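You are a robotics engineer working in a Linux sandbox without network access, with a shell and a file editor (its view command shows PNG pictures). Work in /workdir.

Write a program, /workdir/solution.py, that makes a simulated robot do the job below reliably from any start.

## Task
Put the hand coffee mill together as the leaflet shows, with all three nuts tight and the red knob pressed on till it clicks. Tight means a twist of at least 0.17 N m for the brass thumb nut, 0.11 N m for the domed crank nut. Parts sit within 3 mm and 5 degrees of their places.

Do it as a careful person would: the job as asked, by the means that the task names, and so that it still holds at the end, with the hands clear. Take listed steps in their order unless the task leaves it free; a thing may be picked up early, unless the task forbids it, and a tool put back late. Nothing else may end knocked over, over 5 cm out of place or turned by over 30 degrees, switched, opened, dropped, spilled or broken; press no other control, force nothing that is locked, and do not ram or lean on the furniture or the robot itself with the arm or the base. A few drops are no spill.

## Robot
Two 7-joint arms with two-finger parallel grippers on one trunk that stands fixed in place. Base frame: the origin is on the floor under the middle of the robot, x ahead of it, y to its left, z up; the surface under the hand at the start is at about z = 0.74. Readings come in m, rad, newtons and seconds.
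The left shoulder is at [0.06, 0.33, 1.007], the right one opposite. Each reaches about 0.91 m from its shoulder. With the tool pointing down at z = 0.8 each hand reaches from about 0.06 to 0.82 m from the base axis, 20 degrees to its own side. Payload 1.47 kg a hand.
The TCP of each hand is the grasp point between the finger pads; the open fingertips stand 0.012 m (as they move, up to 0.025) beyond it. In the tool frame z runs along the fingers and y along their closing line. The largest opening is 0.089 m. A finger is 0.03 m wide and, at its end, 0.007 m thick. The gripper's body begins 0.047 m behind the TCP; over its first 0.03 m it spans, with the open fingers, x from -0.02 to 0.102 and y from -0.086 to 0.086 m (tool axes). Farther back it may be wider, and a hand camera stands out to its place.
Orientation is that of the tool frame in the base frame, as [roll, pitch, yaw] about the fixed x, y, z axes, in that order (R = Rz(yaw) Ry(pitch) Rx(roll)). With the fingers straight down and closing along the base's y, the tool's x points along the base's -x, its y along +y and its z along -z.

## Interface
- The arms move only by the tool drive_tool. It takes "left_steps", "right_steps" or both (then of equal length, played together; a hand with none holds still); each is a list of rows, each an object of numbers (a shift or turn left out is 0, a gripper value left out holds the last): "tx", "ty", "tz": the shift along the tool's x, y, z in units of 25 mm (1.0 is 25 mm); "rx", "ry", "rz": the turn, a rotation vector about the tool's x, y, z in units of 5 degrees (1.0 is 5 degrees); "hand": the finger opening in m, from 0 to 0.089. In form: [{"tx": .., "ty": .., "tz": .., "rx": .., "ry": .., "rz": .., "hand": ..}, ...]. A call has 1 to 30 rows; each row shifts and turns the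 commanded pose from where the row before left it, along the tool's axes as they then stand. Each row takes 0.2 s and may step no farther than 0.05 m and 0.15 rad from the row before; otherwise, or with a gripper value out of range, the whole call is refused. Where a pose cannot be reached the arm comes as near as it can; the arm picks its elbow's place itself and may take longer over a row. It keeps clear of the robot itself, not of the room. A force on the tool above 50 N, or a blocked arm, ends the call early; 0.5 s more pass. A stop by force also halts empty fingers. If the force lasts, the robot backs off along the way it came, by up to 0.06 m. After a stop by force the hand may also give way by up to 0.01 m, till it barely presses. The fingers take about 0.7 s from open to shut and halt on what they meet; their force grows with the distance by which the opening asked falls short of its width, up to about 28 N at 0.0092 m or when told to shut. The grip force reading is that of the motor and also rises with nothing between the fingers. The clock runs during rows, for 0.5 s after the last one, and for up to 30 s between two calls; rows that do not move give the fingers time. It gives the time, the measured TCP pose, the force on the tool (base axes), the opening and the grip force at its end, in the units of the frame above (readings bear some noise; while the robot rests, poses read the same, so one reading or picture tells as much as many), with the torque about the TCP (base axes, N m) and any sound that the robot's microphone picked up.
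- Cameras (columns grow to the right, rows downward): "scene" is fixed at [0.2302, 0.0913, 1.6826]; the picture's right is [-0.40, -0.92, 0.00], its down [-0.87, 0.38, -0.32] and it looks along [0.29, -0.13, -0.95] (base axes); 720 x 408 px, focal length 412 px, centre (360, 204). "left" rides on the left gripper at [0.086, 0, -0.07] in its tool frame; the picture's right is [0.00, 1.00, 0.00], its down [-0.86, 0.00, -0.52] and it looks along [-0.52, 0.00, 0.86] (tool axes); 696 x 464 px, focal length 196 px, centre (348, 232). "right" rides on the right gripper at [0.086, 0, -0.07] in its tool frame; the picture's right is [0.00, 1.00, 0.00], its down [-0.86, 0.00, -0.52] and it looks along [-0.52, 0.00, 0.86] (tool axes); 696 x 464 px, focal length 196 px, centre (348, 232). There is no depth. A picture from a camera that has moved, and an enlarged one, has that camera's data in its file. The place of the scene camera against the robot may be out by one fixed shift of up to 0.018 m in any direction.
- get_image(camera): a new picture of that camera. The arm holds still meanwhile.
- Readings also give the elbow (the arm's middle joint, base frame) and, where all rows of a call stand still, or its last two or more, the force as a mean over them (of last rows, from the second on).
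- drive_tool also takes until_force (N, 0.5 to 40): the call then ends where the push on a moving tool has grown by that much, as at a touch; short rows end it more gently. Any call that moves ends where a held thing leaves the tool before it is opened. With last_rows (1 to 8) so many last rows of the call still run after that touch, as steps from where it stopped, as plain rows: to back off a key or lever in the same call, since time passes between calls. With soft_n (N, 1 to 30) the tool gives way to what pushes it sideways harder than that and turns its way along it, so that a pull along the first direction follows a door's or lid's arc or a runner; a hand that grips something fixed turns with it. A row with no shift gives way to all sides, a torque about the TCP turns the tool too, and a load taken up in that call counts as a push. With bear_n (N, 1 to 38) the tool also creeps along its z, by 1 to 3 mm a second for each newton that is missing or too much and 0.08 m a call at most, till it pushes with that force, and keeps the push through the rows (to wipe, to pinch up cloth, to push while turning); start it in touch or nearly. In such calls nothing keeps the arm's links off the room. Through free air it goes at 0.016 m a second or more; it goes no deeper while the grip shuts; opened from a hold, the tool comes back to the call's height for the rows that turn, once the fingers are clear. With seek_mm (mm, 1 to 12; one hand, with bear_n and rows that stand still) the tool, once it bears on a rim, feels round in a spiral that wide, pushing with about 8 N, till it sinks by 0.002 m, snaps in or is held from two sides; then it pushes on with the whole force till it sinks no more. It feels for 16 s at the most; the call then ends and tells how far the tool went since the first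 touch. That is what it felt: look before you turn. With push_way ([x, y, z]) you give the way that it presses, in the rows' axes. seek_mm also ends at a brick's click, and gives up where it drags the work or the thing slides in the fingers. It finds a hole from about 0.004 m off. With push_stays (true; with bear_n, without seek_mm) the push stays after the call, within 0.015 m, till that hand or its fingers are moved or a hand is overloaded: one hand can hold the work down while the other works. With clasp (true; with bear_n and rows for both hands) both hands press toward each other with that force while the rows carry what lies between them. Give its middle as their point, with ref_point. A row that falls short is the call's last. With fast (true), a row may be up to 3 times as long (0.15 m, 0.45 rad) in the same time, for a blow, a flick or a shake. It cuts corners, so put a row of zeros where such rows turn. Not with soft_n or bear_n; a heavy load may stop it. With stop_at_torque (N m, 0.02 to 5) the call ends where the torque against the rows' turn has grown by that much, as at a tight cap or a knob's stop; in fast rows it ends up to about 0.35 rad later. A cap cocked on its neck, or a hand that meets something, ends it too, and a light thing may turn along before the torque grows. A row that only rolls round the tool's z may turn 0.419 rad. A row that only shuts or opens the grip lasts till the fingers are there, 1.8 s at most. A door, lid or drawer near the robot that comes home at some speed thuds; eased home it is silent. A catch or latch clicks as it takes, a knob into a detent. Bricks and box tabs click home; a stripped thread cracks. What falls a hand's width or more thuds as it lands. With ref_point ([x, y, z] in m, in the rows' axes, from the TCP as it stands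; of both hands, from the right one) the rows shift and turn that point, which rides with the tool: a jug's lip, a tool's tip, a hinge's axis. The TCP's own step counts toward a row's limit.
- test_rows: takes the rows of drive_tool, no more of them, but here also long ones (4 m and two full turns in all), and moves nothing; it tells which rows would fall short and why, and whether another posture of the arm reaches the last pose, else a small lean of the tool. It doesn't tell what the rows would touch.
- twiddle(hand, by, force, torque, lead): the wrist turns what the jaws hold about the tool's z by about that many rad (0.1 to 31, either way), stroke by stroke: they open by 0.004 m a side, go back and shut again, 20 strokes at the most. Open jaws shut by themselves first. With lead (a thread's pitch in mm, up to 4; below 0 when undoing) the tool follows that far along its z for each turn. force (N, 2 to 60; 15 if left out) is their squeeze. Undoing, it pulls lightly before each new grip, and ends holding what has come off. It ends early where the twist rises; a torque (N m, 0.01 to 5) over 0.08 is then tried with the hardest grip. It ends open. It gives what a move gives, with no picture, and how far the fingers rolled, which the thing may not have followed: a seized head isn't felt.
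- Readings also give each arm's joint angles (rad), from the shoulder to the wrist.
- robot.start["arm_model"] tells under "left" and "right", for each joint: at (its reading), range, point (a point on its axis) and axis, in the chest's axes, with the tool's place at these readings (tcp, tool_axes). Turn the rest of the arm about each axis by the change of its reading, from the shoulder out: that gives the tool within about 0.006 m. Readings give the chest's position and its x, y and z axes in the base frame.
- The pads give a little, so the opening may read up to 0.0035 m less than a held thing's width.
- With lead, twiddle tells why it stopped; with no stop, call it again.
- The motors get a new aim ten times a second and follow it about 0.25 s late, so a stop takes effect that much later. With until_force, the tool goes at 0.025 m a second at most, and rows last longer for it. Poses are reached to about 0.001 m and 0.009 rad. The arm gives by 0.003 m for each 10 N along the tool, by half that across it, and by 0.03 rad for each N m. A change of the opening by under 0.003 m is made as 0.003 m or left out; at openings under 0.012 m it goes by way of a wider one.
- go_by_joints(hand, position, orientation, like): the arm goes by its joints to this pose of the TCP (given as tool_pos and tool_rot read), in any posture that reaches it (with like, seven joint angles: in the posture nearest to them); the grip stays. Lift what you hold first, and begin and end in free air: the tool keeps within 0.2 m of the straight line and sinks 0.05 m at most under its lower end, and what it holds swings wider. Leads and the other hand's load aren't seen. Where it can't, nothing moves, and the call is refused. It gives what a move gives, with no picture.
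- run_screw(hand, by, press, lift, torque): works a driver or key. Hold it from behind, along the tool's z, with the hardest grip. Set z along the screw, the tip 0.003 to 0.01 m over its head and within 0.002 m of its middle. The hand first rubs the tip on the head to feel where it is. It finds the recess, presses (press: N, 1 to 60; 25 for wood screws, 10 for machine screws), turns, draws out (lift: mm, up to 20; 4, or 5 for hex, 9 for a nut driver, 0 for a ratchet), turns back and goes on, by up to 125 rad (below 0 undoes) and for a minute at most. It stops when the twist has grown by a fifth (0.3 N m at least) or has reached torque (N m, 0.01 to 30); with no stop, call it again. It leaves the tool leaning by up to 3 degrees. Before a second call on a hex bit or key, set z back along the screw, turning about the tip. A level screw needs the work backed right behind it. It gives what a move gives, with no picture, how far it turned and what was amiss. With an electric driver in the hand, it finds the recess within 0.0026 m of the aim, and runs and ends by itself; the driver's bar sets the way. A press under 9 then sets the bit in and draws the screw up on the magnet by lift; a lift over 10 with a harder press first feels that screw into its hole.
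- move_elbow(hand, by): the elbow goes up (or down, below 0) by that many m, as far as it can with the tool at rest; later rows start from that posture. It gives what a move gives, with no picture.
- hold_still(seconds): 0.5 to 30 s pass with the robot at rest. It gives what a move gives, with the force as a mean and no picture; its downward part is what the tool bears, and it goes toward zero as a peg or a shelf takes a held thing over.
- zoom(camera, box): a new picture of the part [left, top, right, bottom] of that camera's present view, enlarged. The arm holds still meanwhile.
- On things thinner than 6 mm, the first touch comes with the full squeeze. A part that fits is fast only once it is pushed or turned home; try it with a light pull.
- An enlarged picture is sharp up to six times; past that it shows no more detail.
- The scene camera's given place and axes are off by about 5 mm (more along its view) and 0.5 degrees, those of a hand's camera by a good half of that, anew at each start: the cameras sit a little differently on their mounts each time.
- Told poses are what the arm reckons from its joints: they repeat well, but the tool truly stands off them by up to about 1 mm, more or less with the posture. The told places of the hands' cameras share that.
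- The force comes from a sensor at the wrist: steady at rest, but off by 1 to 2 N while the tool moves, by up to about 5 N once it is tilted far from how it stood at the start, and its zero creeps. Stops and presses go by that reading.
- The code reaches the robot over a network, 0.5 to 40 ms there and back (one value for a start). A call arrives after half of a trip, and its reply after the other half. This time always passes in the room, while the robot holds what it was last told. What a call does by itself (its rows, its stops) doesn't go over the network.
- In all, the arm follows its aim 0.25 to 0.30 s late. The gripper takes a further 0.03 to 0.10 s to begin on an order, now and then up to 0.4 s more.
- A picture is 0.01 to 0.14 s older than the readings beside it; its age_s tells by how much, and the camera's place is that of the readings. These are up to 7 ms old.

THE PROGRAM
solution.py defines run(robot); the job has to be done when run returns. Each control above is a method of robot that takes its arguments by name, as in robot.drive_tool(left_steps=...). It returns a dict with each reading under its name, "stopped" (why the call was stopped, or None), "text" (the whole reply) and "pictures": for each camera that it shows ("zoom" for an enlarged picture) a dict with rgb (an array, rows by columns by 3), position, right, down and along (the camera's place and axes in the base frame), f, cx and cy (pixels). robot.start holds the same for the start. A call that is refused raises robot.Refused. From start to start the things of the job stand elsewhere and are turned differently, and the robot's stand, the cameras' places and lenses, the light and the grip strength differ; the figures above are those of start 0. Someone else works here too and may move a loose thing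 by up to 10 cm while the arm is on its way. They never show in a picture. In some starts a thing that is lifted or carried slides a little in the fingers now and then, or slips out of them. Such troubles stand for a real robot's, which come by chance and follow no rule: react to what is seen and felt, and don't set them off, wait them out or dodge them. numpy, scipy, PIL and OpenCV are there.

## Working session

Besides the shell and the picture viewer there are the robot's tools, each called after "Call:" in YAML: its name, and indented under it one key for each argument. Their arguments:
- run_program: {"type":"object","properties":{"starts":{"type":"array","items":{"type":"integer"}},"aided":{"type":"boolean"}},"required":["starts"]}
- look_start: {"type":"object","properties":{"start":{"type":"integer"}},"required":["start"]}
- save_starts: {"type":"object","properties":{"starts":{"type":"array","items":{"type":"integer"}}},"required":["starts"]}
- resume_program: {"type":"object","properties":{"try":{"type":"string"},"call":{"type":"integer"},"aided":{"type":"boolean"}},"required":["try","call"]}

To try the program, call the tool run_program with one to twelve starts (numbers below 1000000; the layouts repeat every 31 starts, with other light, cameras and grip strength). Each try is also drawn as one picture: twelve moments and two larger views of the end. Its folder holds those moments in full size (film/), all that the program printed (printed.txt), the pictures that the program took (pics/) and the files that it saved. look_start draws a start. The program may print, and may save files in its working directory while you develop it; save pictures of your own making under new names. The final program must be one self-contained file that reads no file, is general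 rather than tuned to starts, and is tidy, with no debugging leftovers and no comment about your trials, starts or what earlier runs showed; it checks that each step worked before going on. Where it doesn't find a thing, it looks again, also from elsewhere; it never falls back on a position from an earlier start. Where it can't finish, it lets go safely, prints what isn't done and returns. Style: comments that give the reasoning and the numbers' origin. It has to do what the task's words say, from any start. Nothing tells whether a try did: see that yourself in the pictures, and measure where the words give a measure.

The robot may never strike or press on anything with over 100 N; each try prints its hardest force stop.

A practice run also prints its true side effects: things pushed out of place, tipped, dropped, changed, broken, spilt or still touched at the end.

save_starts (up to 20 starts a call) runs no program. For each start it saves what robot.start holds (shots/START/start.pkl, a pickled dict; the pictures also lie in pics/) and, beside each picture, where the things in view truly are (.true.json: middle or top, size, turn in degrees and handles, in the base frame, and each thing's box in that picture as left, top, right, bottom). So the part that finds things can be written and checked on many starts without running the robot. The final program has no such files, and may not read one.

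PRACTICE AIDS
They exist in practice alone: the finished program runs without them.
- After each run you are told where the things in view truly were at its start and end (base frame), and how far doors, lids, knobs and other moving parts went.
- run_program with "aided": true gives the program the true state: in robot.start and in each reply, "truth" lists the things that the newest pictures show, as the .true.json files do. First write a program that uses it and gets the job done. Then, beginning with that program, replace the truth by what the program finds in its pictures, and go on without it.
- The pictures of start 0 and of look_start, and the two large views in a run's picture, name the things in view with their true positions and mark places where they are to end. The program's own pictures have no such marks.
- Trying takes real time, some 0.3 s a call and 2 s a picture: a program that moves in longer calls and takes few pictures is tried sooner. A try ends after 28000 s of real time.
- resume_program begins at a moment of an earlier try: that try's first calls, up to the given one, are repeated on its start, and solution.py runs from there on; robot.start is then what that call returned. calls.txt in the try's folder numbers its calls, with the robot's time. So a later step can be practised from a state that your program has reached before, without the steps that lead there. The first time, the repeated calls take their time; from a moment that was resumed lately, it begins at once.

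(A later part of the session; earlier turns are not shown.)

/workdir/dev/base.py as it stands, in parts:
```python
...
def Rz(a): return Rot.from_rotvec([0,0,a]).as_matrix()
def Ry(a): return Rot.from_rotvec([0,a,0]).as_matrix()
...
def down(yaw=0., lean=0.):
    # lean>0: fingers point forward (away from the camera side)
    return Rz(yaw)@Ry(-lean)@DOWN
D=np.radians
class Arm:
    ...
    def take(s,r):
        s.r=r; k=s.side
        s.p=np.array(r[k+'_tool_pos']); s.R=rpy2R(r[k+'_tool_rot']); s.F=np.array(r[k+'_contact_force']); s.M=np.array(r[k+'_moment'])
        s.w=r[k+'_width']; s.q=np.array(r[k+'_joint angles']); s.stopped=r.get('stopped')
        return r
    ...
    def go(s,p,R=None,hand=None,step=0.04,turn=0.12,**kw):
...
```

View /workdir/pics/m1.png

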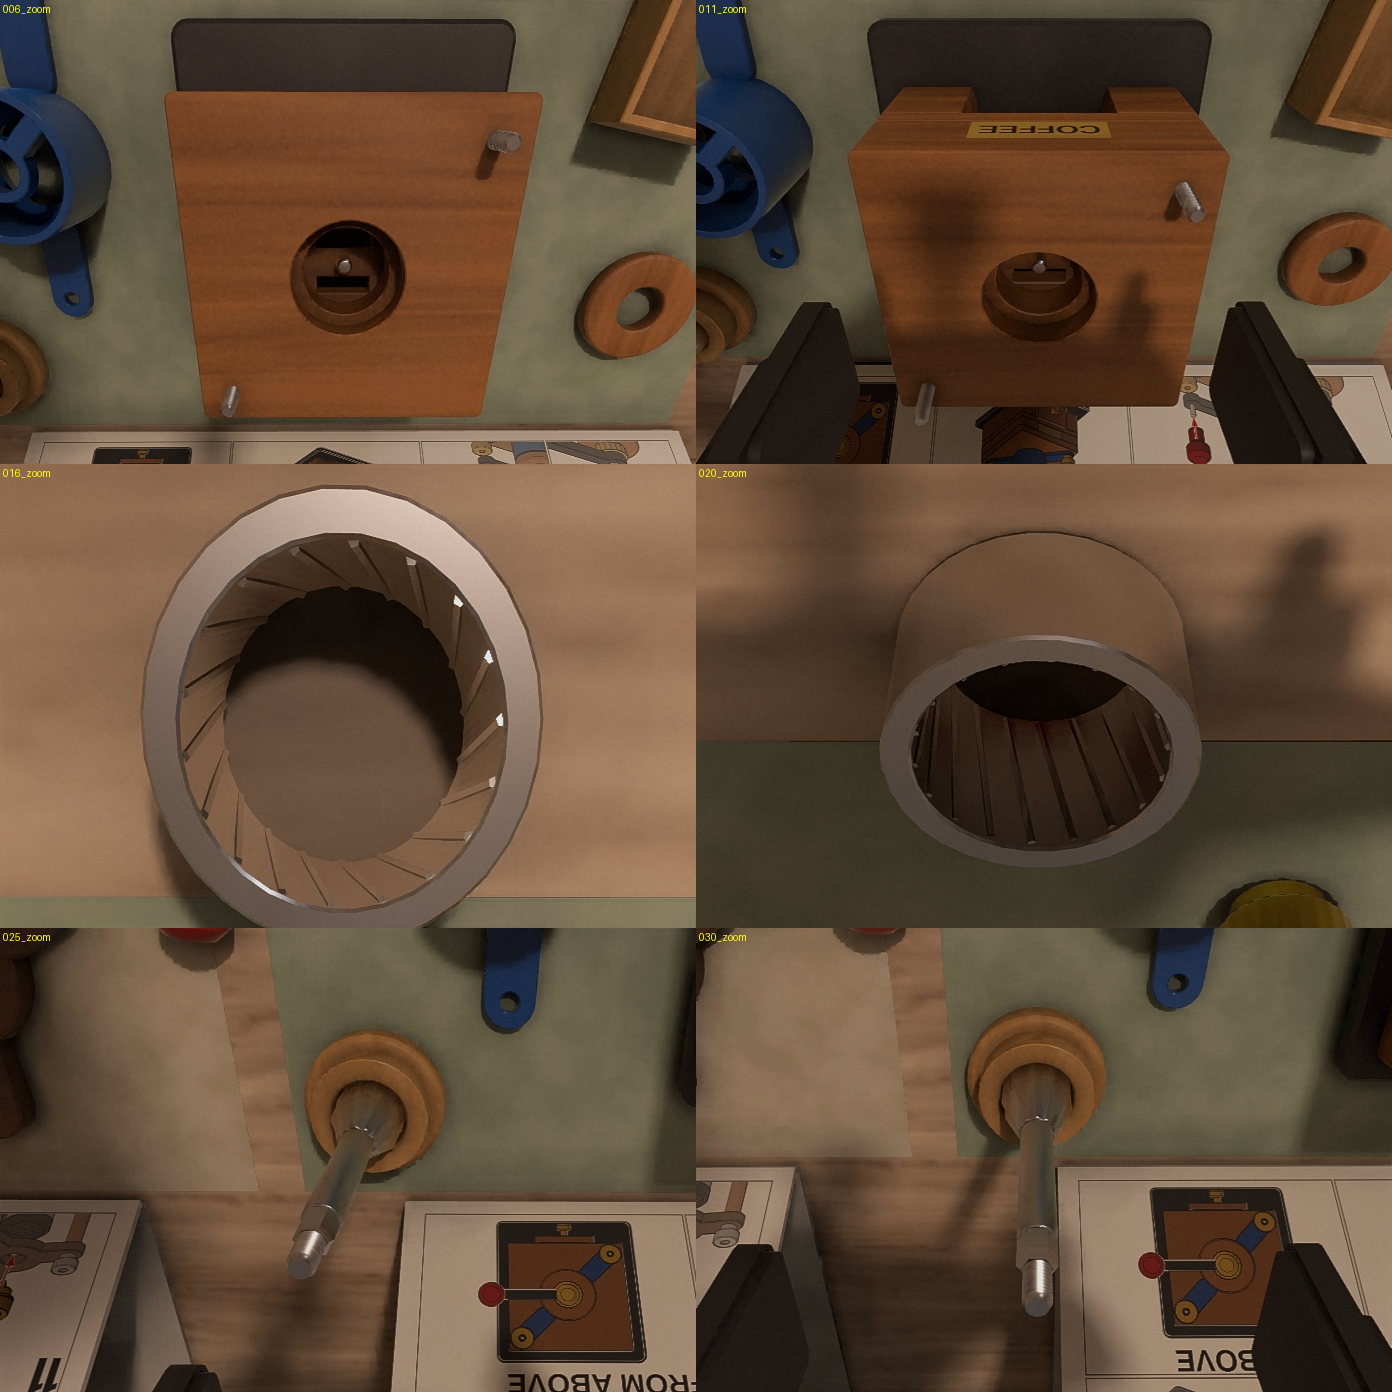

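View /workdir/pics/m2.png

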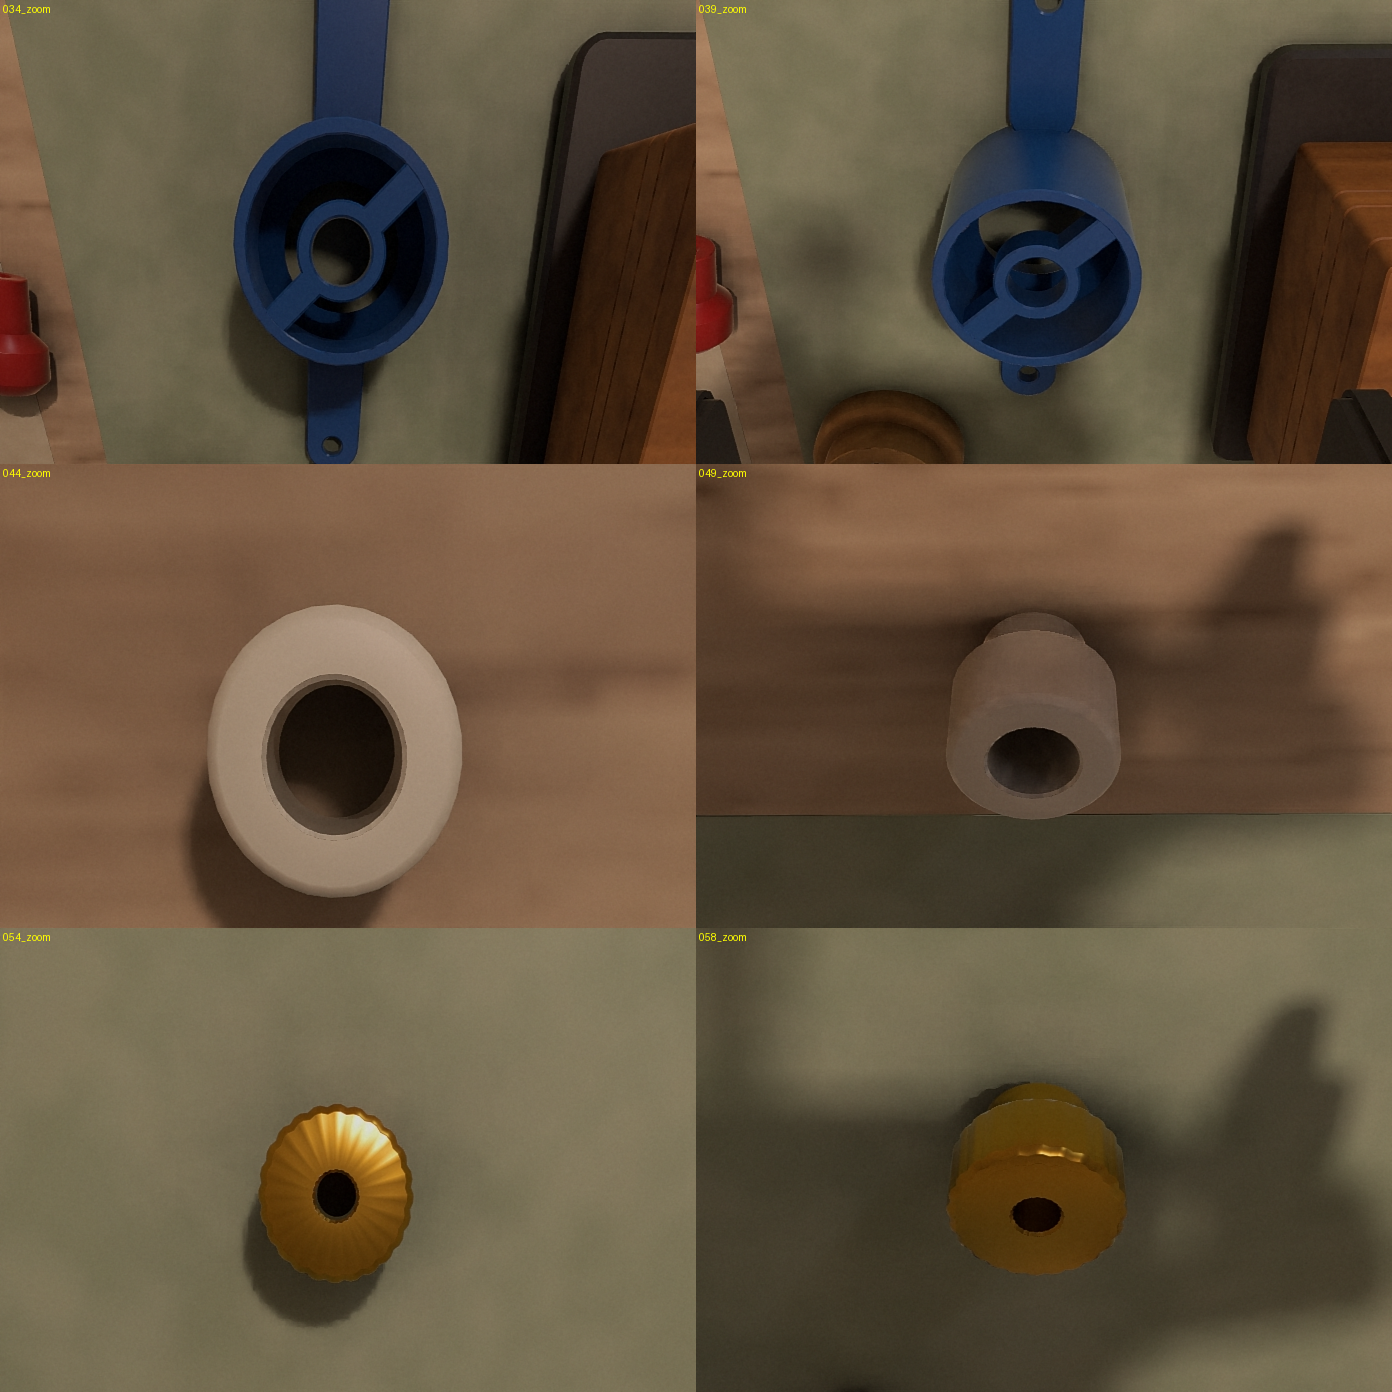

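View /workdir/pics/m3.png

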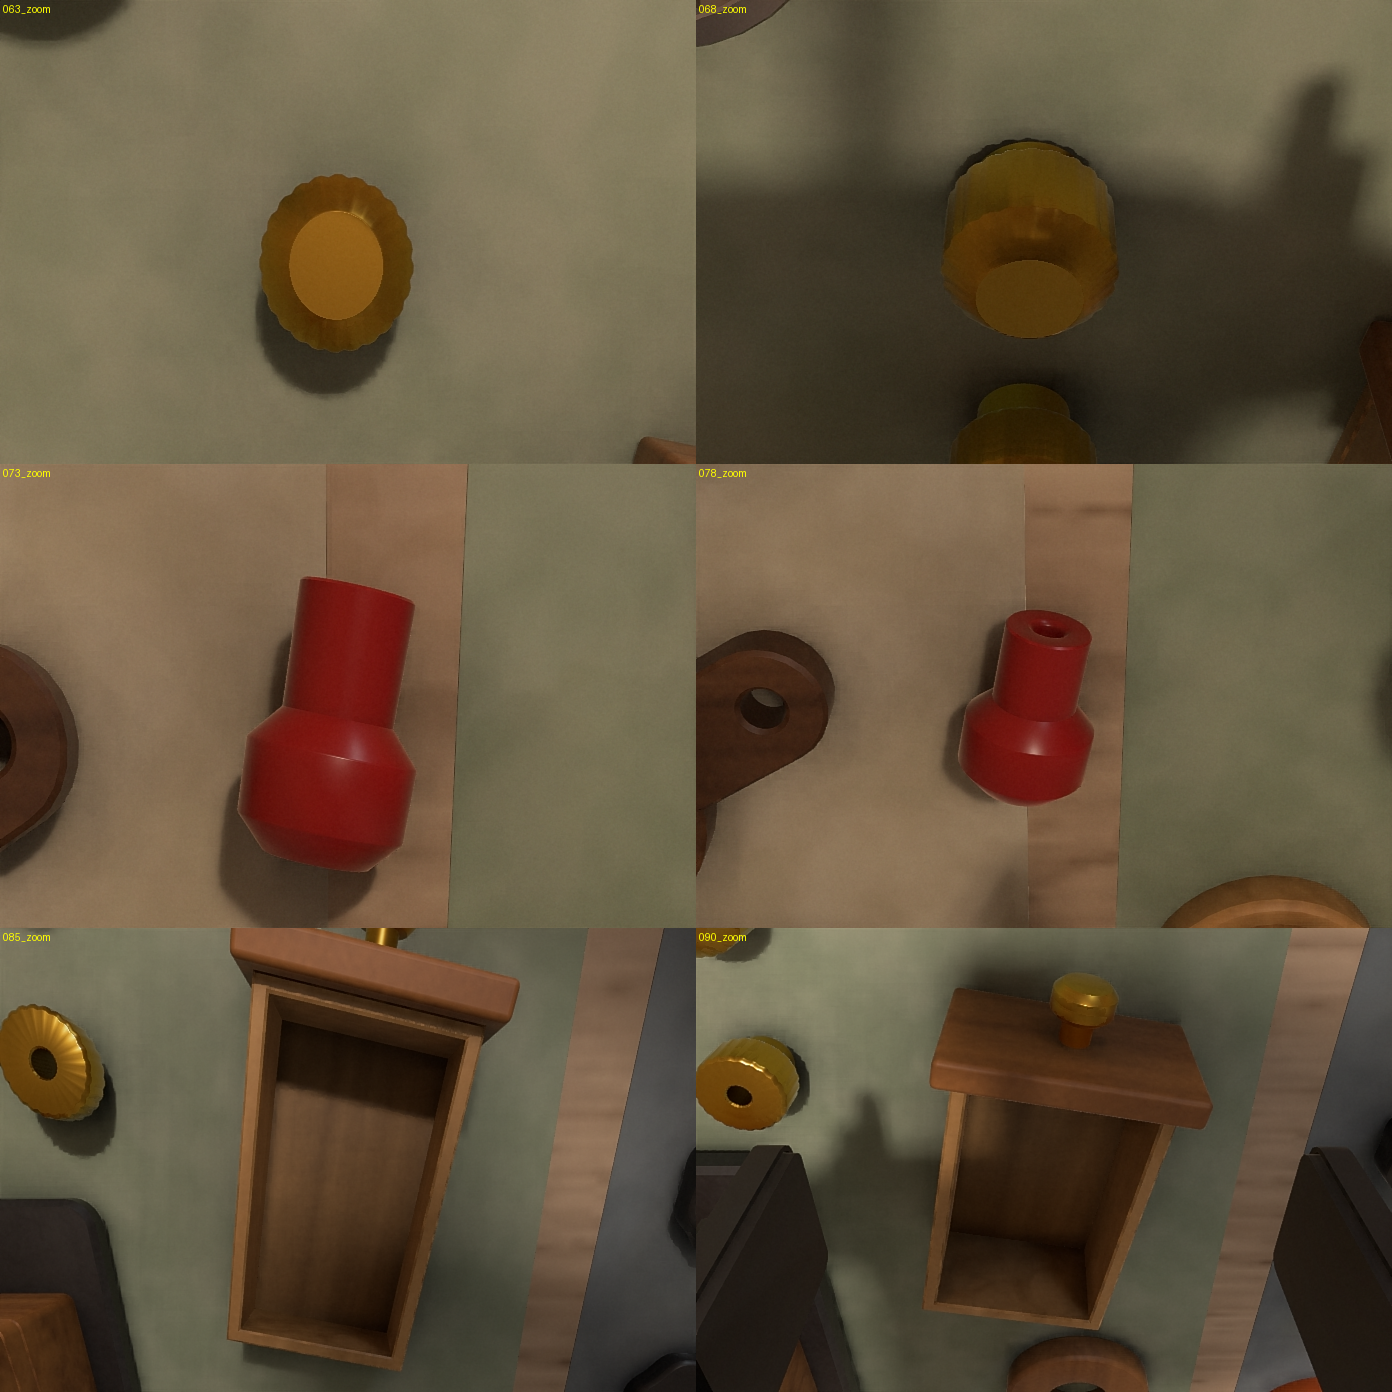

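View /workdir/pics/m4.png

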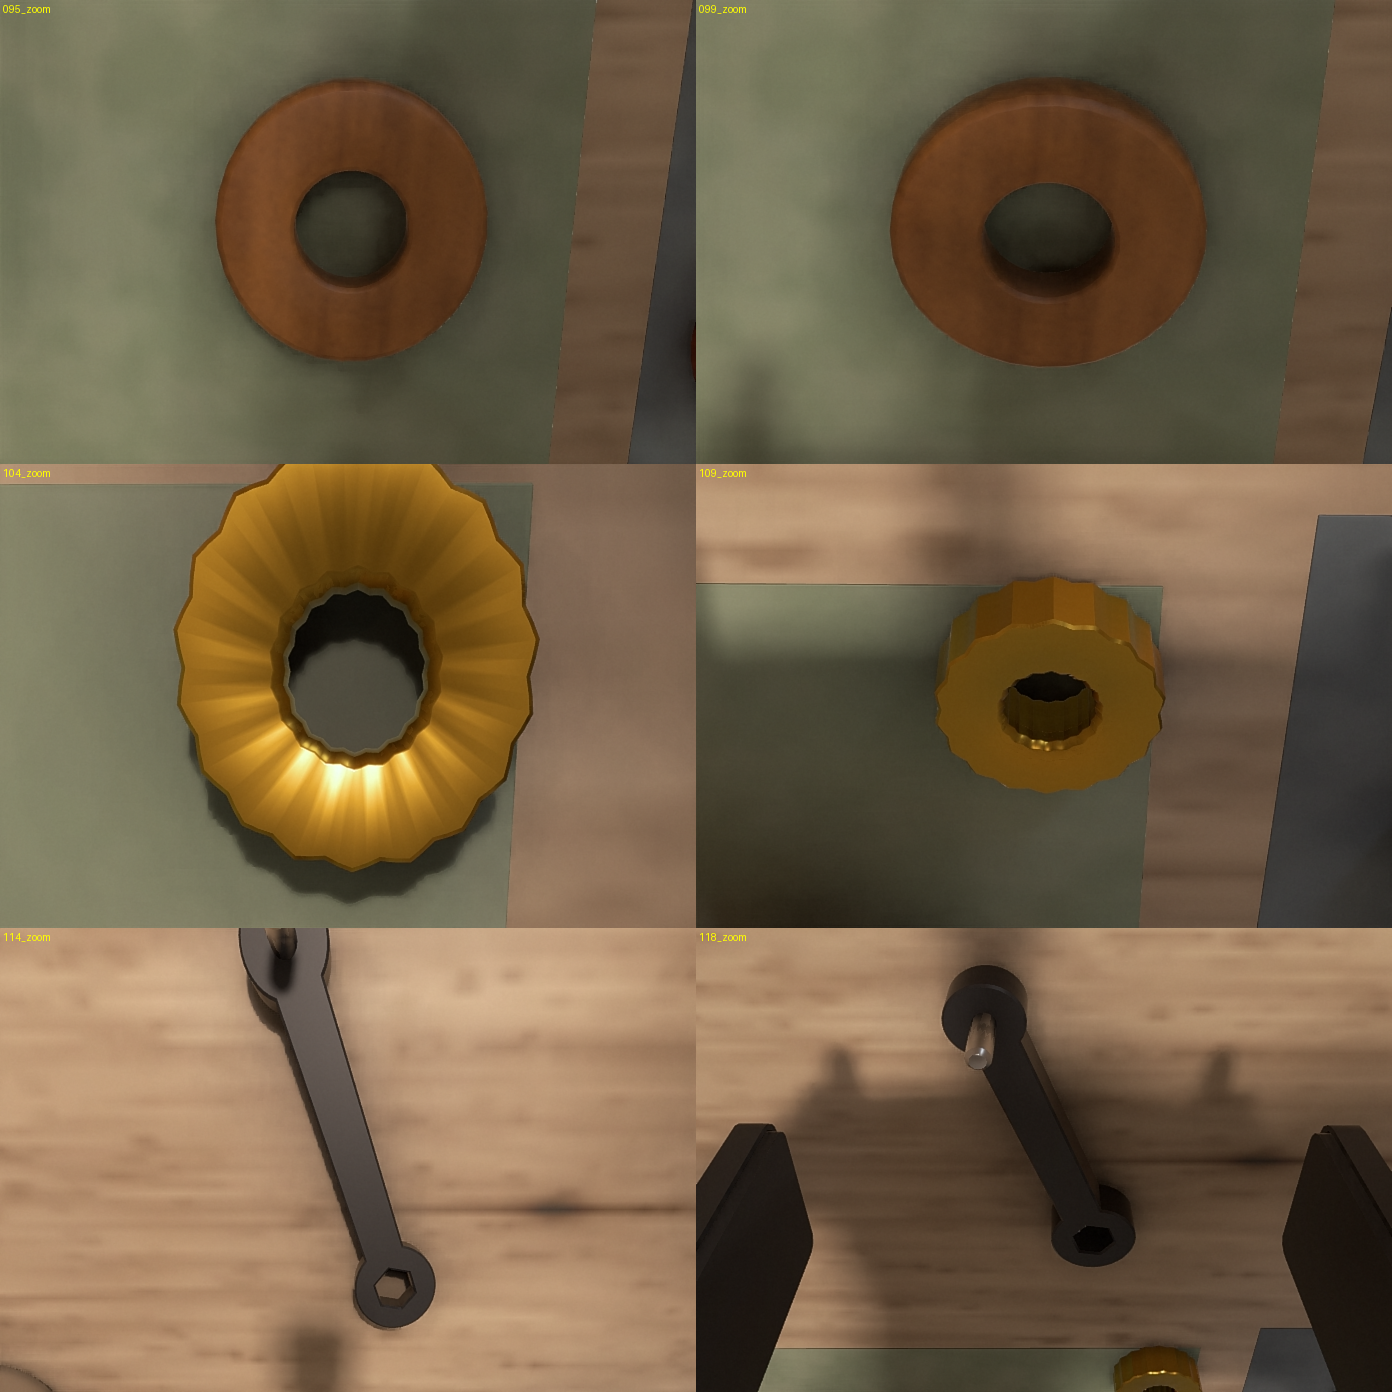

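```bash
cd /workdir; cat >> dev/base.py <<'EOF'
R0=np.diag([1.,-1.,-1.])
def att(az=0., lean=0., spin=0.):
    """camera on top / outward; fingers lean toward azimuth az"""
    return Rz(az)@Ry(-lean)@Rz(spin)@R0
CAM=np.array([0.086,0,-0.07]); ALONG=np.array([-0.519,0,0.855])
def lookpose(P,dist,R):
    return np.asarray(P)-R@(ALONG*dist+CAM)
def savepics(name,obj):
    pickle.dump(obj,open(name,'wb'))
EOF
cat > dev/e2.py <<'EOF'
def run(robot):
    L=Arm(robot,'left'); R=Arm(robot,'right')
    data=[]
    def snap(A,tag):
        r=robot.get_image(camera=A.side); p=r['pictures'][A.side]
        data.append((A.side,tag,p,A.p.copy(),A.R.copy(),A.q.copy()))
    L.go([0.3,0.4,1.05],down()); R.take(L.r)
    for A,sg in ((R,-1),(L,1)):
        A.take((L if A is R else R).r)
        A.go([0.45,0.12*sg,1.0],down())
        P=np.array([0.56,-0.03,0.74])
        for az,lean,dist,dy in ((180,0,0.36,0),(180,-25,0.33,0),(135,0,0.33,0),(90,0,0.33,0),(45,10,0.33,0),(0,10,0.33,0),(0,30,0.33,0),(0,50,0.33,0),(-sg*40,45,0.33,0),(-sg*40,20,0.3,0),(-sg*40,30,0.36,0.1*sg),(sg*20,30,0.33,0.1*sg)):
            Rr=att(D(az),D(lean))
            t=time.time()
            e=A.go(lookpose(P+[0,dy,0],dist,Rr),Rr)
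            print(A.side,az,lean,np.round(e,4),A.p,A.q,A.r['clock'],round(time.time()-t,2))
            snap(A,(az,lean))
        A.go([0.35,0.4*sg,1.05],att(0,0))
    savepics('calib.pkl',data)
EOF
cat dev/base.py dev/e2.py > solution.py
```

```text
(no output)
```

Call:
run_program:
  starts: [0,4]
  aided: true

```text
start 0: the program ran to its end; ended at 49 s after 53 calls; force stops 0; side effects: none; picture: runs/004_start0/film.png
truly, at the start (base frame, m): grounds drawer middle [0.565, 0.121, 0.759], turned -101.0 degrees; ring burr middle [0.43, -0.003, 0.752], turned 39.0 degrees; burr spindle middle [0.743, -0.24, 0.816], turned -90.0 degrees; bean hopper middle [0.632, -0.179, 0.765], turned -48.0 degrees; white bearing bush middle [0.414, -0.152, 0.751], turned -171.0 degrees; wooden hopper cover middle [0.706, 0.134, 0.745], turned -4.0 degrees; brass spacer collar middle [0.464, 0.169, 0.745], turned 39.0 degrees; crank arm middle [0.343, 0.128, 0.753], turned -159.0 degrees; brass thumb nut middle [0.544, 0.039, 0.749], turned -114.0 degrees; brass thumb nut middle [0.491, -0.143, 0.749], turned -144.0 degrees; domed crank nut middle [0.493, 0.041, 0.751], turned -115.0 degrees; red crank knob middle [0.659, -0.299, 0.754], turned 169.0 degrees; black handwheel middle [0.498, 0.248, 0.746], turned -90.0 degrees; black handwheel middle [0.574, 0.248, 0.746], turned -90.0 degrees; black handwheel middle [0.65, 0.248, 0.746], turned -90.0 degrees; coffee mill box middle [0.66, -0.035, 0.791], turned -90.0 degrees
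truly, at the end (base frame, m): grounds drawer middle [0.565, 0.121, 0.759], turned -101.0 degrees; ring burr middle [0.43, -0.003, 0.752], turned 39.0 degrees; burr spindle middle [0.743, -0.24, 0.816], turned -90.0 degrees; bean hopper middle [0.632, -0.179, 0.765], turned -48.0 degrees; white bearing bush middle [0.414, -0.152, 0.751], turned -171.0 degrees; wooden hopper cover middle [0.706, 0.134, 0.745], turned -4.0 degrees; brass spacer collar middle [0.464, 0.169, 0.745], turned 39.0 degrees; crank arm middle [0.343, 0.128, 0.753], turned -159.0 degrees; brass thumb nut middle [0.544, 0.039, 0.749], turned -114.0 degrees; brass thumb nut middle [0.491, -0.143, 0.749], turned -144.0 degrees; domed crank nut middle [0.493, 0.041, 0.751], turned -115.0 degrees; red crank knob middle [0.659, -0.299, 0.754], turned 169.0 degrees; coffee mill box middle [0.66, -0.035, 0.791], turned -90.0 degrees; black handwheel middle [0.498, 0.248, 0.746], turned -90.0 degrees; black handwheel middle [0.574, 0.248, 0.746], turned -90.0 degrees; black handwheel middle [0.65, 0.248, 0.746], turned -90.0 degrees
  0.578 -1.763] 6.3 1.13
right 135 0 [0.001  0.0026] [0.4994 0.03   0.9512] [ 1.101  0.382 -0.496  1.639  0.195  1.173 -1.799] 8.7 2.15
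right 90 0 [0.0014 0.006 ] [0.5607 0.0541 0.9518] [ 1.019  0.651 -0.553  1.262  0.333  1.325 -1.091] 10.7 1.71
right 45 10 [0.0008 0.0077] [0.5932 0.004  0.9641] [ 1.112  0.515 -0.728  1.538  0.449  1.065 -0.496] 12.7 1.75
right 0 10 [0.0001 0.002 ] [ 0.6072 -0.0299  0.9638] [ 1.234  0.595 -0.934  1.532  0.447  1.096  0.246] 14.7 1.71
right 0 30 [0.0007 0.0086] [ 0.5283 -0.0305  0.9662] [ 2.065  0.363 -1.485  2.169  0.113  0.513  0.579] 15.9 1.07
right 0 50 [0.0012 0.0057] [ 0.4512 -0.0299  0.9411] [ 2.519  0.74  -1.677  2.587  0.194  0.096  0.831] 17.1 1.12
right 40 45 [0.0016 0.0098] [ 0.4919 -0.0865  0.9512] [ 2.101  0.079 -1.923  2.382 -1.679 -0.412  1.353] 20.1 2.47
right 40 20 [0.0015 0.0054] [ 0.5606 -0.03    0.9383] [ 1.073  0.96  -1.255  1.255 -1.997 -1.264  2.337] 22.0 1.67
right 40 30 [0.0006 0.002 ] [ 0.5359 -0.1497  0.9965] [ 1.227  0.534 -1.401  1.796 -2.082 -1.054  1.927] 23.7 1.28
right -20 30 [0.0024 0.0123] [ 0.5293 -0.1211  0.9654] [ 1.283  1.627 -2.173  1.724 -1.555 -1.651  3.061] 26.9 3.08
left 180 0 [0.0012 0.0036] [ 0.4592 -0.029   0.9784] [ 1.084  0.232 -0.394  1.738  0.098  1.19  -2.475] 34.0 2.2
left 180 -25 [0.0003 0.0059] [ 0.3928 -0.0301  0.8962] [ 1.26   0.023 -0.34   2.325 -0.623  0.609 -1.735] 35.5 1.36
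left 135 0 [0.0013 0.007 ] [0.4996 0.029  0.9522] [-0.51   0.785  1.482  1.751 -0.794  1.384 -2.803] 40.3 3.99
left 90 0 [0.0302 0.3682] [0.5322 0.0434 0.9525] [-0.367  1.503  2.007  1.614 -1.478  2.002 -3.063] 41.9 1.57
left 45 10 [0.0743 1.1626] [0.5317 0.0433 0.9526] [-0.367  1.499  2.005  1.614 -1.478  2.002 -3.061] 42.7 0.91
left 0 10 [0.1066 1.9421] [0.5318 0.0442 0.9505] [-0.302  1.623  2.126  1.611 -1.606  2.131 -3.061] 43.5 0.88
left 0 30 [0.0763 1.983 ] [0.532  0.0445 0.9506] [-0.302  1.623  2.126  1.609 -1.606  2.131 -3.061] 44.4 0.74
left 0 50 [0.1095 2.0624] [0.532  0.0445 0.9506] [-0.302  1.623  2.126  1.609 -1.606  2.131 -3.061] 45.1 0.89
left -40 45 [0.0441 2.6746] [0.532  0.0445 0.9506] [-0.302  1.623  2.126  1.609 -1.606  2.131 -3.061] 45.9 0.98
left -40 20 [0.0819 2.643 ] [0.532  0.0445 0.9506] [-0.302  1.623  2.126  1.609 -1.606  2.131 -3.061] 46.8 1.01
left -40 30 [0.0649 2.6528] [0.532  0.0445 0.9506] [-0.302  1.623  2.126  1.609 -1.606  2.131 -3.061] 47.5 0.98
left 20 30 [0.0215 1.653 ] [0.532  0.0445 0.9506] [-0.302  1.623  2.126  1.609 -1.606  2.131 -3.061] 48.4 0.84

start 4: the program ran to its end; ended at 47 s after 53 calls; force stops 0; side effects: none; picture: runs/004_start4/film.png
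truly, at the start (base frame, m): grounds drawer middle [0.602, 0.219, 0.759], turned -23.0 degrees; ring burr middle [0.495, -0.176, 0.752], turned -171.0 degrees; burr spindle middle [0.793, -0.14, 0.816], turned -90.0 degrees; bean hopper middle [0.682, -0.077, 0.765], turned -50.0 degrees; white bearing bush middle [0.467, 0.042, 0.751], turned -41.0 degrees; wooden hopper cover middle [0.763, 0.212, 0.745], turned 80.0 degrees; brass spacer collar middle [0.51, 0.111, 0.745], turned 97.0 degrees; crank arm middle [0.454, 0.192, 0.753], turned 38.0 degrees; brass thumb nut middle [0.354, 0.185, 0.749], turned 104.0 degrees; brass thumb nut middle [0.473, -0.031, 0.749], turned -31.0 degrees; domed crank nut middle [0.746, -0.211, 0.751], turned 101.0 degrees; red crank knob middle [0.52, -0.097, 0.754], turned 95.0 degrees; black handwheel middle [0.548, 0.348, 0.746], turned -90.0 degrees; black handwheel middle [0.624, 0.348, 0.746], turned -90.0 degrees; blue index cap middle [0.512, 0.528, 0.747], turned -90.0 degrees; black handwheel middle [0.7, 0.348, 0.746], turned -90.0 degrees
truly, at the end (base frame, m): grounds drawer middle [0.602, 0.219, 0.759], turned -23.0 degrees; ring burr middle [0.495, -0.176, 0.752], turned -171.0 degrees; burr spindle middle [0.793, -0.14, 0.816], turned -90.0 degrees; bean hopper middle [0.682, -0.077, 0.765], turned -50.0 degrees; white bearing bush middle [0.467, 0.042, 0.751], turned -41.0 degrees; wooden hopper cover middle [0.763, 0.212, 0.745], turned 80.0 degrees; brass spacer collar middle [0.51, 0.111, 0.745], turned 97.0 degrees; crank arm middle [0.454, 0.192, 0.753], turned 38.0 degrees; brass thumb nut middle [0.354, 0.185, 0.749], turned 104.0 degrees; brass thumb nut middle [0.473, -0.031, 0.749], turned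 -31.0 degrees; domed crank nut middle [0.746, -0.211, 0.751], turned 101.0 degrees; red crank knob middle [0.52, -0.097, 0.754], turned 95.0 degrees; coffee mill box middle [0.71, 0.065, 0.791], turned -90.0 degrees; white stone filter middle [0.453, -0.432, 0.757], turned -90.0 degrees; steel knurled nut middle [0.453, -0.498, 0.749], turned -90.0 degrees; coffee carafe middle [0.538, -0.432, 0.776], turned -90.0 degrees
3  0.539 -1.803] 6.5 1.39
right 135 0 [0.0011 0.0069] [0.5002 0.0308 0.9513] [ 0.745  0.349 -0.068  1.635  0.024  1.164 -1.681] 8.7 2.17
right 90 0 [0.0004 0.0043] [0.5599 0.0555 0.9519] [ 0.801  0.595 -0.211  1.272  0.124  1.292 -0.983] 10.7 1.78
right 45 10 [0.0011 0.0038] [0.5931 0.0026 0.9645] [ 0.817  0.431 -0.337  1.552  0.216  1.018 -0.363] 12.8 1.6
right 0 10 [0.0011 0.0031] [ 0.6074 -0.0292  0.9631] [ 0.965  0.466 -0.545  1.548  0.18   1.035  0.403] 14.8 1.82
right 0 30 [0.0008 0.0035] [ 0.5274 -0.03    0.9657] [ 1.335  0.059 -0.702  2.152 -0.503  0.572  1.018] 16.1 1.25
right 0 50 [0.0011 0.0069] [ 0.453  -0.0307  0.9422] [ 1.382 -0.138 -0.562  2.452 -1.463  0.658  1.976] 17.4 1.04
right 40 45 [0.0008 0.0078] [ 0.4906 -0.0873  0.9506] [ 1.014 -0.024 -0.803  2.34  -1.871 -0.333  1.518] 19.2 1.17
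right 40 20 [0.0006 0.0034] [ 0.5616 -0.0293  0.9395] [ 0.92   0.784 -0.84   1.197 -2.374 -1.103  2.517] 20.7 1.39
right 40 30 [0.0012 0.0041] [ 0.5357 -0.1499  0.9952] [ 0.939  0.295 -0.908  1.749 -2.438 -0.866  2.169] 22.3 1.34
right -20 30 [0.0021 0.0206] [ 0.5301 -0.1206  0.9677] [ 1.316  1.553 -2.11   1.707 -1.627 -1.583  3.058] 25.5 2.75
left 180 0 [0.0007 0.0017] [ 0.4594 -0.0302  0.9784] [ 2.89  -0.473 -1.946  1.716 -0.459  1.271 -2.093] 33.9 1.85
left 180 -25 [0.0004 0.0056] [ 0.3927 -0.03    0.8965] [ 2.765 -0.106 -1.824  2.304 -0.756  0.684 -1.646] 35.4 1.24
left 135 0 [0.0007 0.0044] [0.5001 0.0298 0.9524] [ 2.644 -0.654 -1.758  1.775 -0.672  1.292 -2.878] 37.6 2.0
left 90 0 [0.0295 0.3652] [0.5328 0.0438 0.9517] [ 2.822 -1.595 -1.044  1.613 -1.578  2.098 -3.065] 39.4 1.75
left 45 10 [0.0739 1.1597] [0.5325 0.0436 0.9518] [ 2.822 -1.593 -1.045  1.613 -1.578  2.098 -3.063] 40.2 0.76
left 0 10 [0.1055 1.9388] [0.5325 0.0436 0.9518] [ 2.822 -1.593 -1.045  1.613 -1.578  2.098 -3.063] 41.0 0.88
left 0 30 [0.0752 1.9791] [0.5325 0.0436 0.9518] [ 2.822 -1.593 -1.045  1.613 -1.578  2.098 -3.063] 41.8 0.98
left 0 50 [0.1093 2.0587] [0.5325 0.0436 0.9518] [ 2.822 -1.593 -1.045  1.613 -1.578  2.098 -3.063] 42.7 0.81
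left -40 45 [0.0442 2.6697] [0.5325 0.0436 0.9518] [ 2.822 -1.593 -1.045  1.613 -1.578  2.098 -3.063] 43.5 0.85
left -40 20 [0.0811 2.6392] [0.5325 0.0436 0.9518] [ 2.822 -1.593 -1.045  1.613 -1.578  2.098 -3.063] 44.3 1.11
left -40 30 [0.0646 2.6487] [0.5325 0.0436 0.9518] [ 2.822 -1.593 -1.045  1.613 -1.578  2.098 -3.063] 45.1 0.97
left 20 30 [0.0214 1.6494] [0.5325 0.0436 0.9518] [ 2.822 -1.593 -1.045  1.613 -1.578  2.098 -3.063] 45.9 0.75
```

```bash
cd /workdir; ls runs runs/004*; cat runs/004*/printed.txt
```

```text
runs:
002_start0
003_start0
004_start0
004_start4

runs/004_start0:
calib.pkl
calls.txt
film
film.png
pics
printed.txt
solution.py

runs/004_start4:
calib.pkl
calls.txt
film
film.png
pics
printed.txt
solution.py
right 180 0 [0.0016 0.0017] [ 0.4593 -0.0289  0.979 ] [ 1.175  0.11  -0.552  1.894  0.061  1.155 -2.541] 4.9 1.09
right 180 -25 [0.0005 0.0041] [ 0.3927 -0.0297  0.896 ] [ 1.206 -0.133 -0.384  2.491 -0.709  0.578 -1.763] 6.3 1.13
right 135 0 [0.001  0.0026] [0.4994 0.03   0.9512] [ 1.101  0.382 -0.496  1.639  0.195  1.173 -1.799] 8.7 2.15
right 90 0 [0.0014 0.006 ] [0.5607 0.0541 0.9518] [ 1.019  0.651 -0.553  1.262  0.333  1.325 -1.091] 10.7 1.71
right 45 10 [0.0008 0.0077] [0.5932 0.004  0.9641] [ 1.112  0.515 -0.728  1.538  0.449  1.065 -0.496] 12.7 1.75
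right 0 10 [0.0001 0.002 ] [ 0.6072 -0.0299  0.9638] [ 1.234  0.595 -0.934  1.532  0.447  1.096  0.246] 14.7 1.71
right 0 30 [0.0007 0.0086] [ 0.5283 -0.0305  0.9662] [ 2.065  0.363 -1.485  2.169  0.113  0.513  0.579] 15.9 1.07
right 0 50 [0.0012 0.0057] [ 0.4512 -0.0299  0.9411] [ 2.519  0.74  -1.677  2.587  0.194  0.096  0.831] 17.1 1.12
right 40 45 [0.0016 0.0098] [ 0.4919 -0.0865  0.9512] [ 2.101  0.079 -1.923  2.382 -1.679 -0.412  1.353] 20.1 2.47
right 40 20 [0.0015 0.0054] [ 0.5606 -0.03    0.9383] [ 1.073  0.96  -1.255  1.255 -1.997 -1.264  2.337] 22.0 1.67
right 40 30 [0.0006 0.002 ] [ 0.5359 -0.1497  0.9965] [ 1.227  0.534 -1.401  1.796 -2.082 -1.054  1.927] 23.7 1.28
right -20 30 [0.0024 0.0123] [ 0.5293 -0.1211  0.9654] [ 1.283  1.627 -2.173  1.724 -1.555 -1.651  3.061] 26.9 3.08
left 180 0 [0.0012 0.0036] [ 0.4592 -0.029   0.9784] [ 1.084  0.232 -0.394  1.738  0.098  1.19  -2.475] 34.0 2.2
left 180 -25 [0.0003 0.0059] [ 0.3928 -0.0301  0.8962] [ 1.26   0.023 -0.34   2.325 -0.623  0.609 -1.735] 35.5 1.36
left 135 0 [0.0013 0.007 ] [0.4996 0.029  0.9522] [-0.51   0.785  1.482  1.751 -0.794  1.384 -2.803] 40.3 3.99
left 90 0 [0.0302 0.3682] [0.5322 0.0434 0.9525] [-0.367  1.503  2.007  1.614 -1.478  2.002 -3.063] 41.9 1.57
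left 45 10 [0.0743 1.1626] [0.5317 0.0433 0.9526] [-0.367  1.499  2.005  1.614 -1.478  2.002 -3.061] 42.7 0.91
left 0 10 [0.1066 1.9421] [0.5318 0.0442 0.9505] [-0.302  1.623  2.126  1.611 -1.606  2.131 -3.061] 43.5 0.88
left 0 30 [0.0763 1.983 ] [0.532  0.0445 0.9506] [-0.302  1.623  2.126  1.609 -1.606  2.131 -3.061] 44.4 0.74
left 0 50 [0.1095 2.0624] [0.532  0.0445 0.9506] [-0.302  1.623  2.126  1.609 -1.606  2.131 -3.061] 45.1 0.89
left -40 45 [0.0441 2.6746] [0.532  0.0445 0.9506] [-0.302  1.623  2.126  1.609 -1.606  2.131 -3.061] 45.9 0.98
left -40 20 [0.0819 2.643 ] [0.532  0.0445 0.9506] [-0.302  1.623  2.126  1.609 -1.606  2.131 -3.061] 46.8 1.01
left -40 30 [0.0649 2.6528] [0.532  0.0445 0.9506] [-0.302  1.623  2.126  1.609 -1.606  2.131 -3.061] 47.5 0.98
left 20 30 [0.0215 1.653 ] [0.532  0.0445 0.9506] [-0.302  1.623  2.126  1.609 -1.606  2.131 -3.061] 48.4 0.84
right 180 0 [0.0011 0.0026] [ 0.4588 -0.0299  0.9788] [ 0.808  0.093 -0.169  1.897  0.019  1.154 -2.512] 4.9 1.0
right 180 -25 [0.0013 0.0106] [ 0.3929 -0.031   0.8954] [ 0.838 -0.126 -0.023  2.505 -0.653  0.539 -1.803] 6.5 1.39
right 135 0 [0.0011 0.0069] [0.5002 0.0308 0.9513] [ 0.745  0.349 -0.068  1.635  0.024  1.164 -1.681] 8.7 2.17
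right 90 0 [0.0004 0.0043] [0.5599 0.0555 0.9519] [ 0.801  0.595 -0.211  1.272  0.124  1.292 -0.983] 10.7 1.78
right 45 10 [0.0011 0.0038] [0.5931 0.0026 0.9645] [ 0.817  0.431 -0.337  1.552  0.216  1.018 -0.363] 12.8 1.6
right 0 10 [0.0011 0.0031] [ 0.6074 -0.0292  0.9631] [ 0.965  0.466 -0.545  1.548  0.18   1.035  0.403] 14.8 1.82
right 0 30 [0.0008 0.0035] [ 0.5274 -0.03    0.9657] [ 1.335  0.059 -0.702  2.152 -0.503  0.572  1.018] 16.1 1.25
right 0 50 [0.0011 0.0069] [ 0.453  -0.0307  0.9422] [ 1.382 -0.138 -0.562  2.452 -1.463  0.658  1.976] 17.4 1.04
right 40 45 [0.0008 0.0078] [ 0.4906 -0.0873  0.9506] [ 1.014 -0.024 -0.803  2.34  -1.871 -0.333  1.518] 19.2 1.17
right 40 20 [0.0006 0.0034] [ 0.5616 -0.0293  0.9395] [ 0.92   0.784 -0.84   1.197 -2.374 -1.103  2.517] 20.7 1.39
right 40 30 [0.0012 0.0041] [ 0.5357 -0.1499  0.9952] [ 0.939  0.295 -0.908  1.749 -2.438 -0.866  2.169] 22.3 1.34
right -20 30 [0.0021 0.0206] [ 0.5301 -0.1206  0.9677] [ 1.316  1.553 -2.11   1.707 -1.627 -1.583  3.058] 25.5 2.75
left 180 0 [0.0007 0.0017] [ 0.4594 -0.0302  0.9784] [ 2.89  -0.473 -1.946  1.716 -0.459  1.271 -2.093] 33.9 1.85
left 180 -25 [0.0004 0.0056] [ 0.3927 -0.03    0.8965] [ 2.765 -0.106 -1.824  2.304 -0.756  0.684 -1.646] 35.4 1.24
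left 135 0 [0.0007 0.0044] [0.5001 0.0298 0.9524] [ 2.644 -0.654 -1.758  1.775 -0.672  1.292 -2.878] 37.6 2.0
left 90 0 [0.0295 0.3652] [0.5328 0.0438 0.9517] [ 2.822 -1.595 -1.044  1.613 -1.578  2.098 -3.065] 39.4 1.75
left 45 10 [0.0739 1.1597] [0.5325 0.0436 0.9518] [ 2.822 -1.593 -1.045  1.613 -1.578  2.098 -3.063] 40.2 0.76
left 0 10 [0.1055 1.9388] [0.5325 0.0436 0.9518] [ 2.822 -1.593 -1.045  1.613 -1.578  2.098 -3.063] 41.0 0.88
left 0 30 [0.0752 1.9791] [0.5325 0.0436 0.9518] [ 2.822 -1.593 -1.045  1.613 -1.578  2.098 -3.063] 41.8 0.98
left 0 50 [0.1093 2.0587] [0.5325 0.0436 0.9518] [ 2.822 -1.593 -1.045  1.613 -1.578  2.098 -3.063] 42.7 0.81
left -40 45 [0.0442 2.6697] [0.5325 0.0436 0.9518] [ 2.822 -1.593 -1.045  1.613 -1.578  2.098 -3.063] 43.5 0.85
left -40 20 [0.0811 2.6392] [0.5325 0.0436 0.9518] [ 2.822 -1.593 -1.045  1.613 -1.578  2.098 -3.063] 44.3 1.11
left -40 30 [0.0646 2.6487] [0.5325 0.0436 0.9518] [ 2.822 -1.593 -1.045  1.613 -1.578  2.098 -3.063] 45.1 0.97
left 20 30 [0.0214 1.6494] [0.5325 0.0436 0.9518] [ 2.822 -1.593 -1.045  1.613 -1.578  2.098 -3.063] 45.9 0.75
```

```bash
cd /workdir; cat > dev/cal.py <<'EOF'
import numpy as np, cv2, pickle, sys, time
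from scipy.spatial.transform import Rotation as Rot
from scipy.optimize import least_squares
TABLE=0.74
def axes(p):
    M=np.array([p['right'],p['down'],p['along']]).T
    u,_,v=np.linalg.svd(M); return u@v
def proj(C,M,f,cx,cy,P):
    v=(P-C)@M
    return np.stack([cx+f*v[...,0]/v[...,2],cy+f*v[...,1]/v[...,2]],-1)
def plan(p,z,x0,y0,res,nx,ny):
    M=axes(p);C=np.array(p['position'])
    K=np.array([[p['f'],0,p['cx']-.5],[0,p['f'],p['cy']-.5],[0,0,1]])
    H=K@M.T@np.array([[res,0,x0-C[0]],[0,res,y0-C[1]],[0,0,z-C[2]]])
    return H
def feats(p,centre):
    res=0.001;n=700
    H=plan(p,TABLE,centre[0]-n*res/2,centre[1]-n*res/2,res,n,n)
    g=cv2.cvtColor(p['rgb'],cv2.COLOR_RGB2GRAY)
    w=cv2.warpPerspective(g,H,(n,n),flags=cv2.INTER_CUBIC|cv2.WARP_INVERSE_MAP)
    m=np.zeros(g.shape,np.uint8); m[4:265,4:-4]=255; m[265:350,280:416]=255
    m=cv2.warpPerspective(m,H,(n,n),flags=cv2.INTER_NEAREST|cv2.WARP_INVERSE_MAP)
    k,d=cv2.SIFT_create(contrastThreshold=0.012,enable_precise_upscale=True).detectAndCompute(w,m)
    xy=np.array([a.pt for a in k]); uv=cv2.perspectiveTransform(xy[None],H)[0]+.5
    return uv,d,w,xy
def calibrate(pics,centre,verbose=False):
    F=[feats(p,centre) for p in pics]
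    I,J,A,B=[],[],[],[]
    for i in range(len(pics)):
        for j in range(i):
            if np.linalg.norm(np.subtract(pics[i]['position'],pics[j]['position']))<0.03: continue
            for m,n in cv2.BFMatcher().knnMatch(F[i][1],F[j][1],k=2):
                if m.distance<0.75*n.distance and np.linalg.norm(F[i][3][m.queryIdx]-F[j][3][m.trainIdx])<12:
                    I.append(i);J.append(j);A.append(F[i][0][m.queryIdx]);B.append(F[j][0][m.trainIdx])
    I,J,A,B=map(np.array,(I,J,A,B))
    Ms=np.array([axes(p) for p in pics]);Cs=np.array([p['position'] for p in pics]);p=pics[0]
    def rays(uv): return np.c_[(uv-[p['cx'],p['cy']])/p['f'],np.ones(len(uv))]
    a,b=rays(A),rays(B)
    def res(x):
        M=Ms@Rot.from_rotvec(x[3:6]).as_matrix();C=Cs+Ms@x[:3]
        da=np.einsum('nij,nj->ni',M[I],a);db=np.einsum('nij,nj->ni',M[J],b)
        z=TABLE+x[6]
        Pa=C[I]+da*((z-C[I,2])/da[:,2])[:,None];Pb=C[J]+db*((z-C[J,2])/db[:,2])[:,None]
        return (Pa-Pb)[:,:2].ravel()*1000
    s=least_squares(res,np.zeros(7),loss='soft_l1',f_scale=1.0,x_scale=1e-3)
    s=least_squares(res,s.x,loss='cauchy',f_scale=0.5,x_scale=1e-3)
    r=np.linalg.norm(res(s.x).reshape(-1,2),axis=1)
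    if verbose: print(len(r),(r<1).sum(),np.median(r).round(2),(s.x*1000).round(2))
    return s.x,F
if __name__=='__main__':
    for run in ('004_start0','004_start4'):
        d=pickle.load(open(f'runs/{run}/calib.pkl','rb'))
        P=[x[2] for x in d if x[0]=='right']
        for sub in (range(12),[0,3,6],[0,2,4,6],[1,3,5,7],[0,3,5,8,10],[4,5,6,7,8,9,10,11],[0,1,2,3]):
            t=time.time();print(run,list(sub),end=' ')
            x,F=calibrate([P[i] for i in sub],(0.55,-0.03),True)
        x,F=calibrate(P,(0.55,-0.03))
        cv2.imwrite('pics/t.png',cv2.resize(np.vstack([np.hstack([F[i][2] for i in r]) for r in ([0,3,5],[6,7,10])]),None,fx=.6,fy=.6))
EOF
python3 dev/cal.py
```

```text
004_start0 [0, 1, 2, 3, 4, 5, 6, 7, 8, 9, 10, 11] 6030 1577 1.88 [ 0.86 -1.4  -4.78 -1.25  6.97 -4.57 -0.57]
004_start0 [0, 3, 6] 172 114 0.73 [ -0.78  -1.05  -3.83  -0.35  11.86 -15.23  -0.58]
004_start0 [0, 2, 4, 6] 604 354 0.78 [  0.21  -1.44  -1.05  -0.89   9.22 -11.34  -1.29]
004_start0 [1, 3, 5, 7] 235 126 0.93 [  0.19  -0.32 174.68  -1.28   7.6   -3.52  -0.41]
004_start0 [0, 3, 5, 8, 10] 1027 384 1.29 [ 0.94 -0.2  -6.52  1.27  6.59  4.25  0.3 ]
004_start0 [4, 5, 6, 7, 8, 9, 10, 11] 3335 444 2.65 [ 2.15 -1.76 -5.54 -3.13  5.79  3.79  1.23]
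004_start0 [0, 1, 2, 3] 710 433 0.79 [ 0.83 -1.13  4.64 -1.09  5.77 -6.12 -0.4 ]
004_start4 [0, 1, 2, 3, 4, 5, 6, 7, 8, 9, 10, 11] 7907 2030 1.79 [ 2.01 -0.23  2.65  3.29 -4.4   3.64  2.85]
004_start4 [0, 3, 6] 238 174 0.66 [ 2.43 -0.52  6.22  1.95 -5.74  6.79  3.1 ]
004_start4 [0, 2, 4, 6] 871 560 0.75 [ 2.39 -0.06 -4.93  4.12 -5.37 10.34  3.11]
004_start4 [1, 3, 5, 7] 405 306 0.58 [-4.0000e-02 -1.7000e-01  2.2815e+02 -8.9200e+00  5.7100e+00  1.7600e+00
  2.2200e+00]
004_start4 [0, 3, 5, 8, 10] 1449 406 1.62 [ 1.14 -0.44  4.73  0.55 -4.   -2.14  4.03]
004_start4 [4, 5, 6, 7, 8, 9, 10, 11] 3909 783 2.21 [ 0.54 -3.1   3.79 -0.53 -5.44 -1.46  2.08]
004_start4 [0, 1, 2, 3] 897 550 0.81 [  0.34  -0.88 -11.45   3.64   1.98  -1.73   1.83]
```

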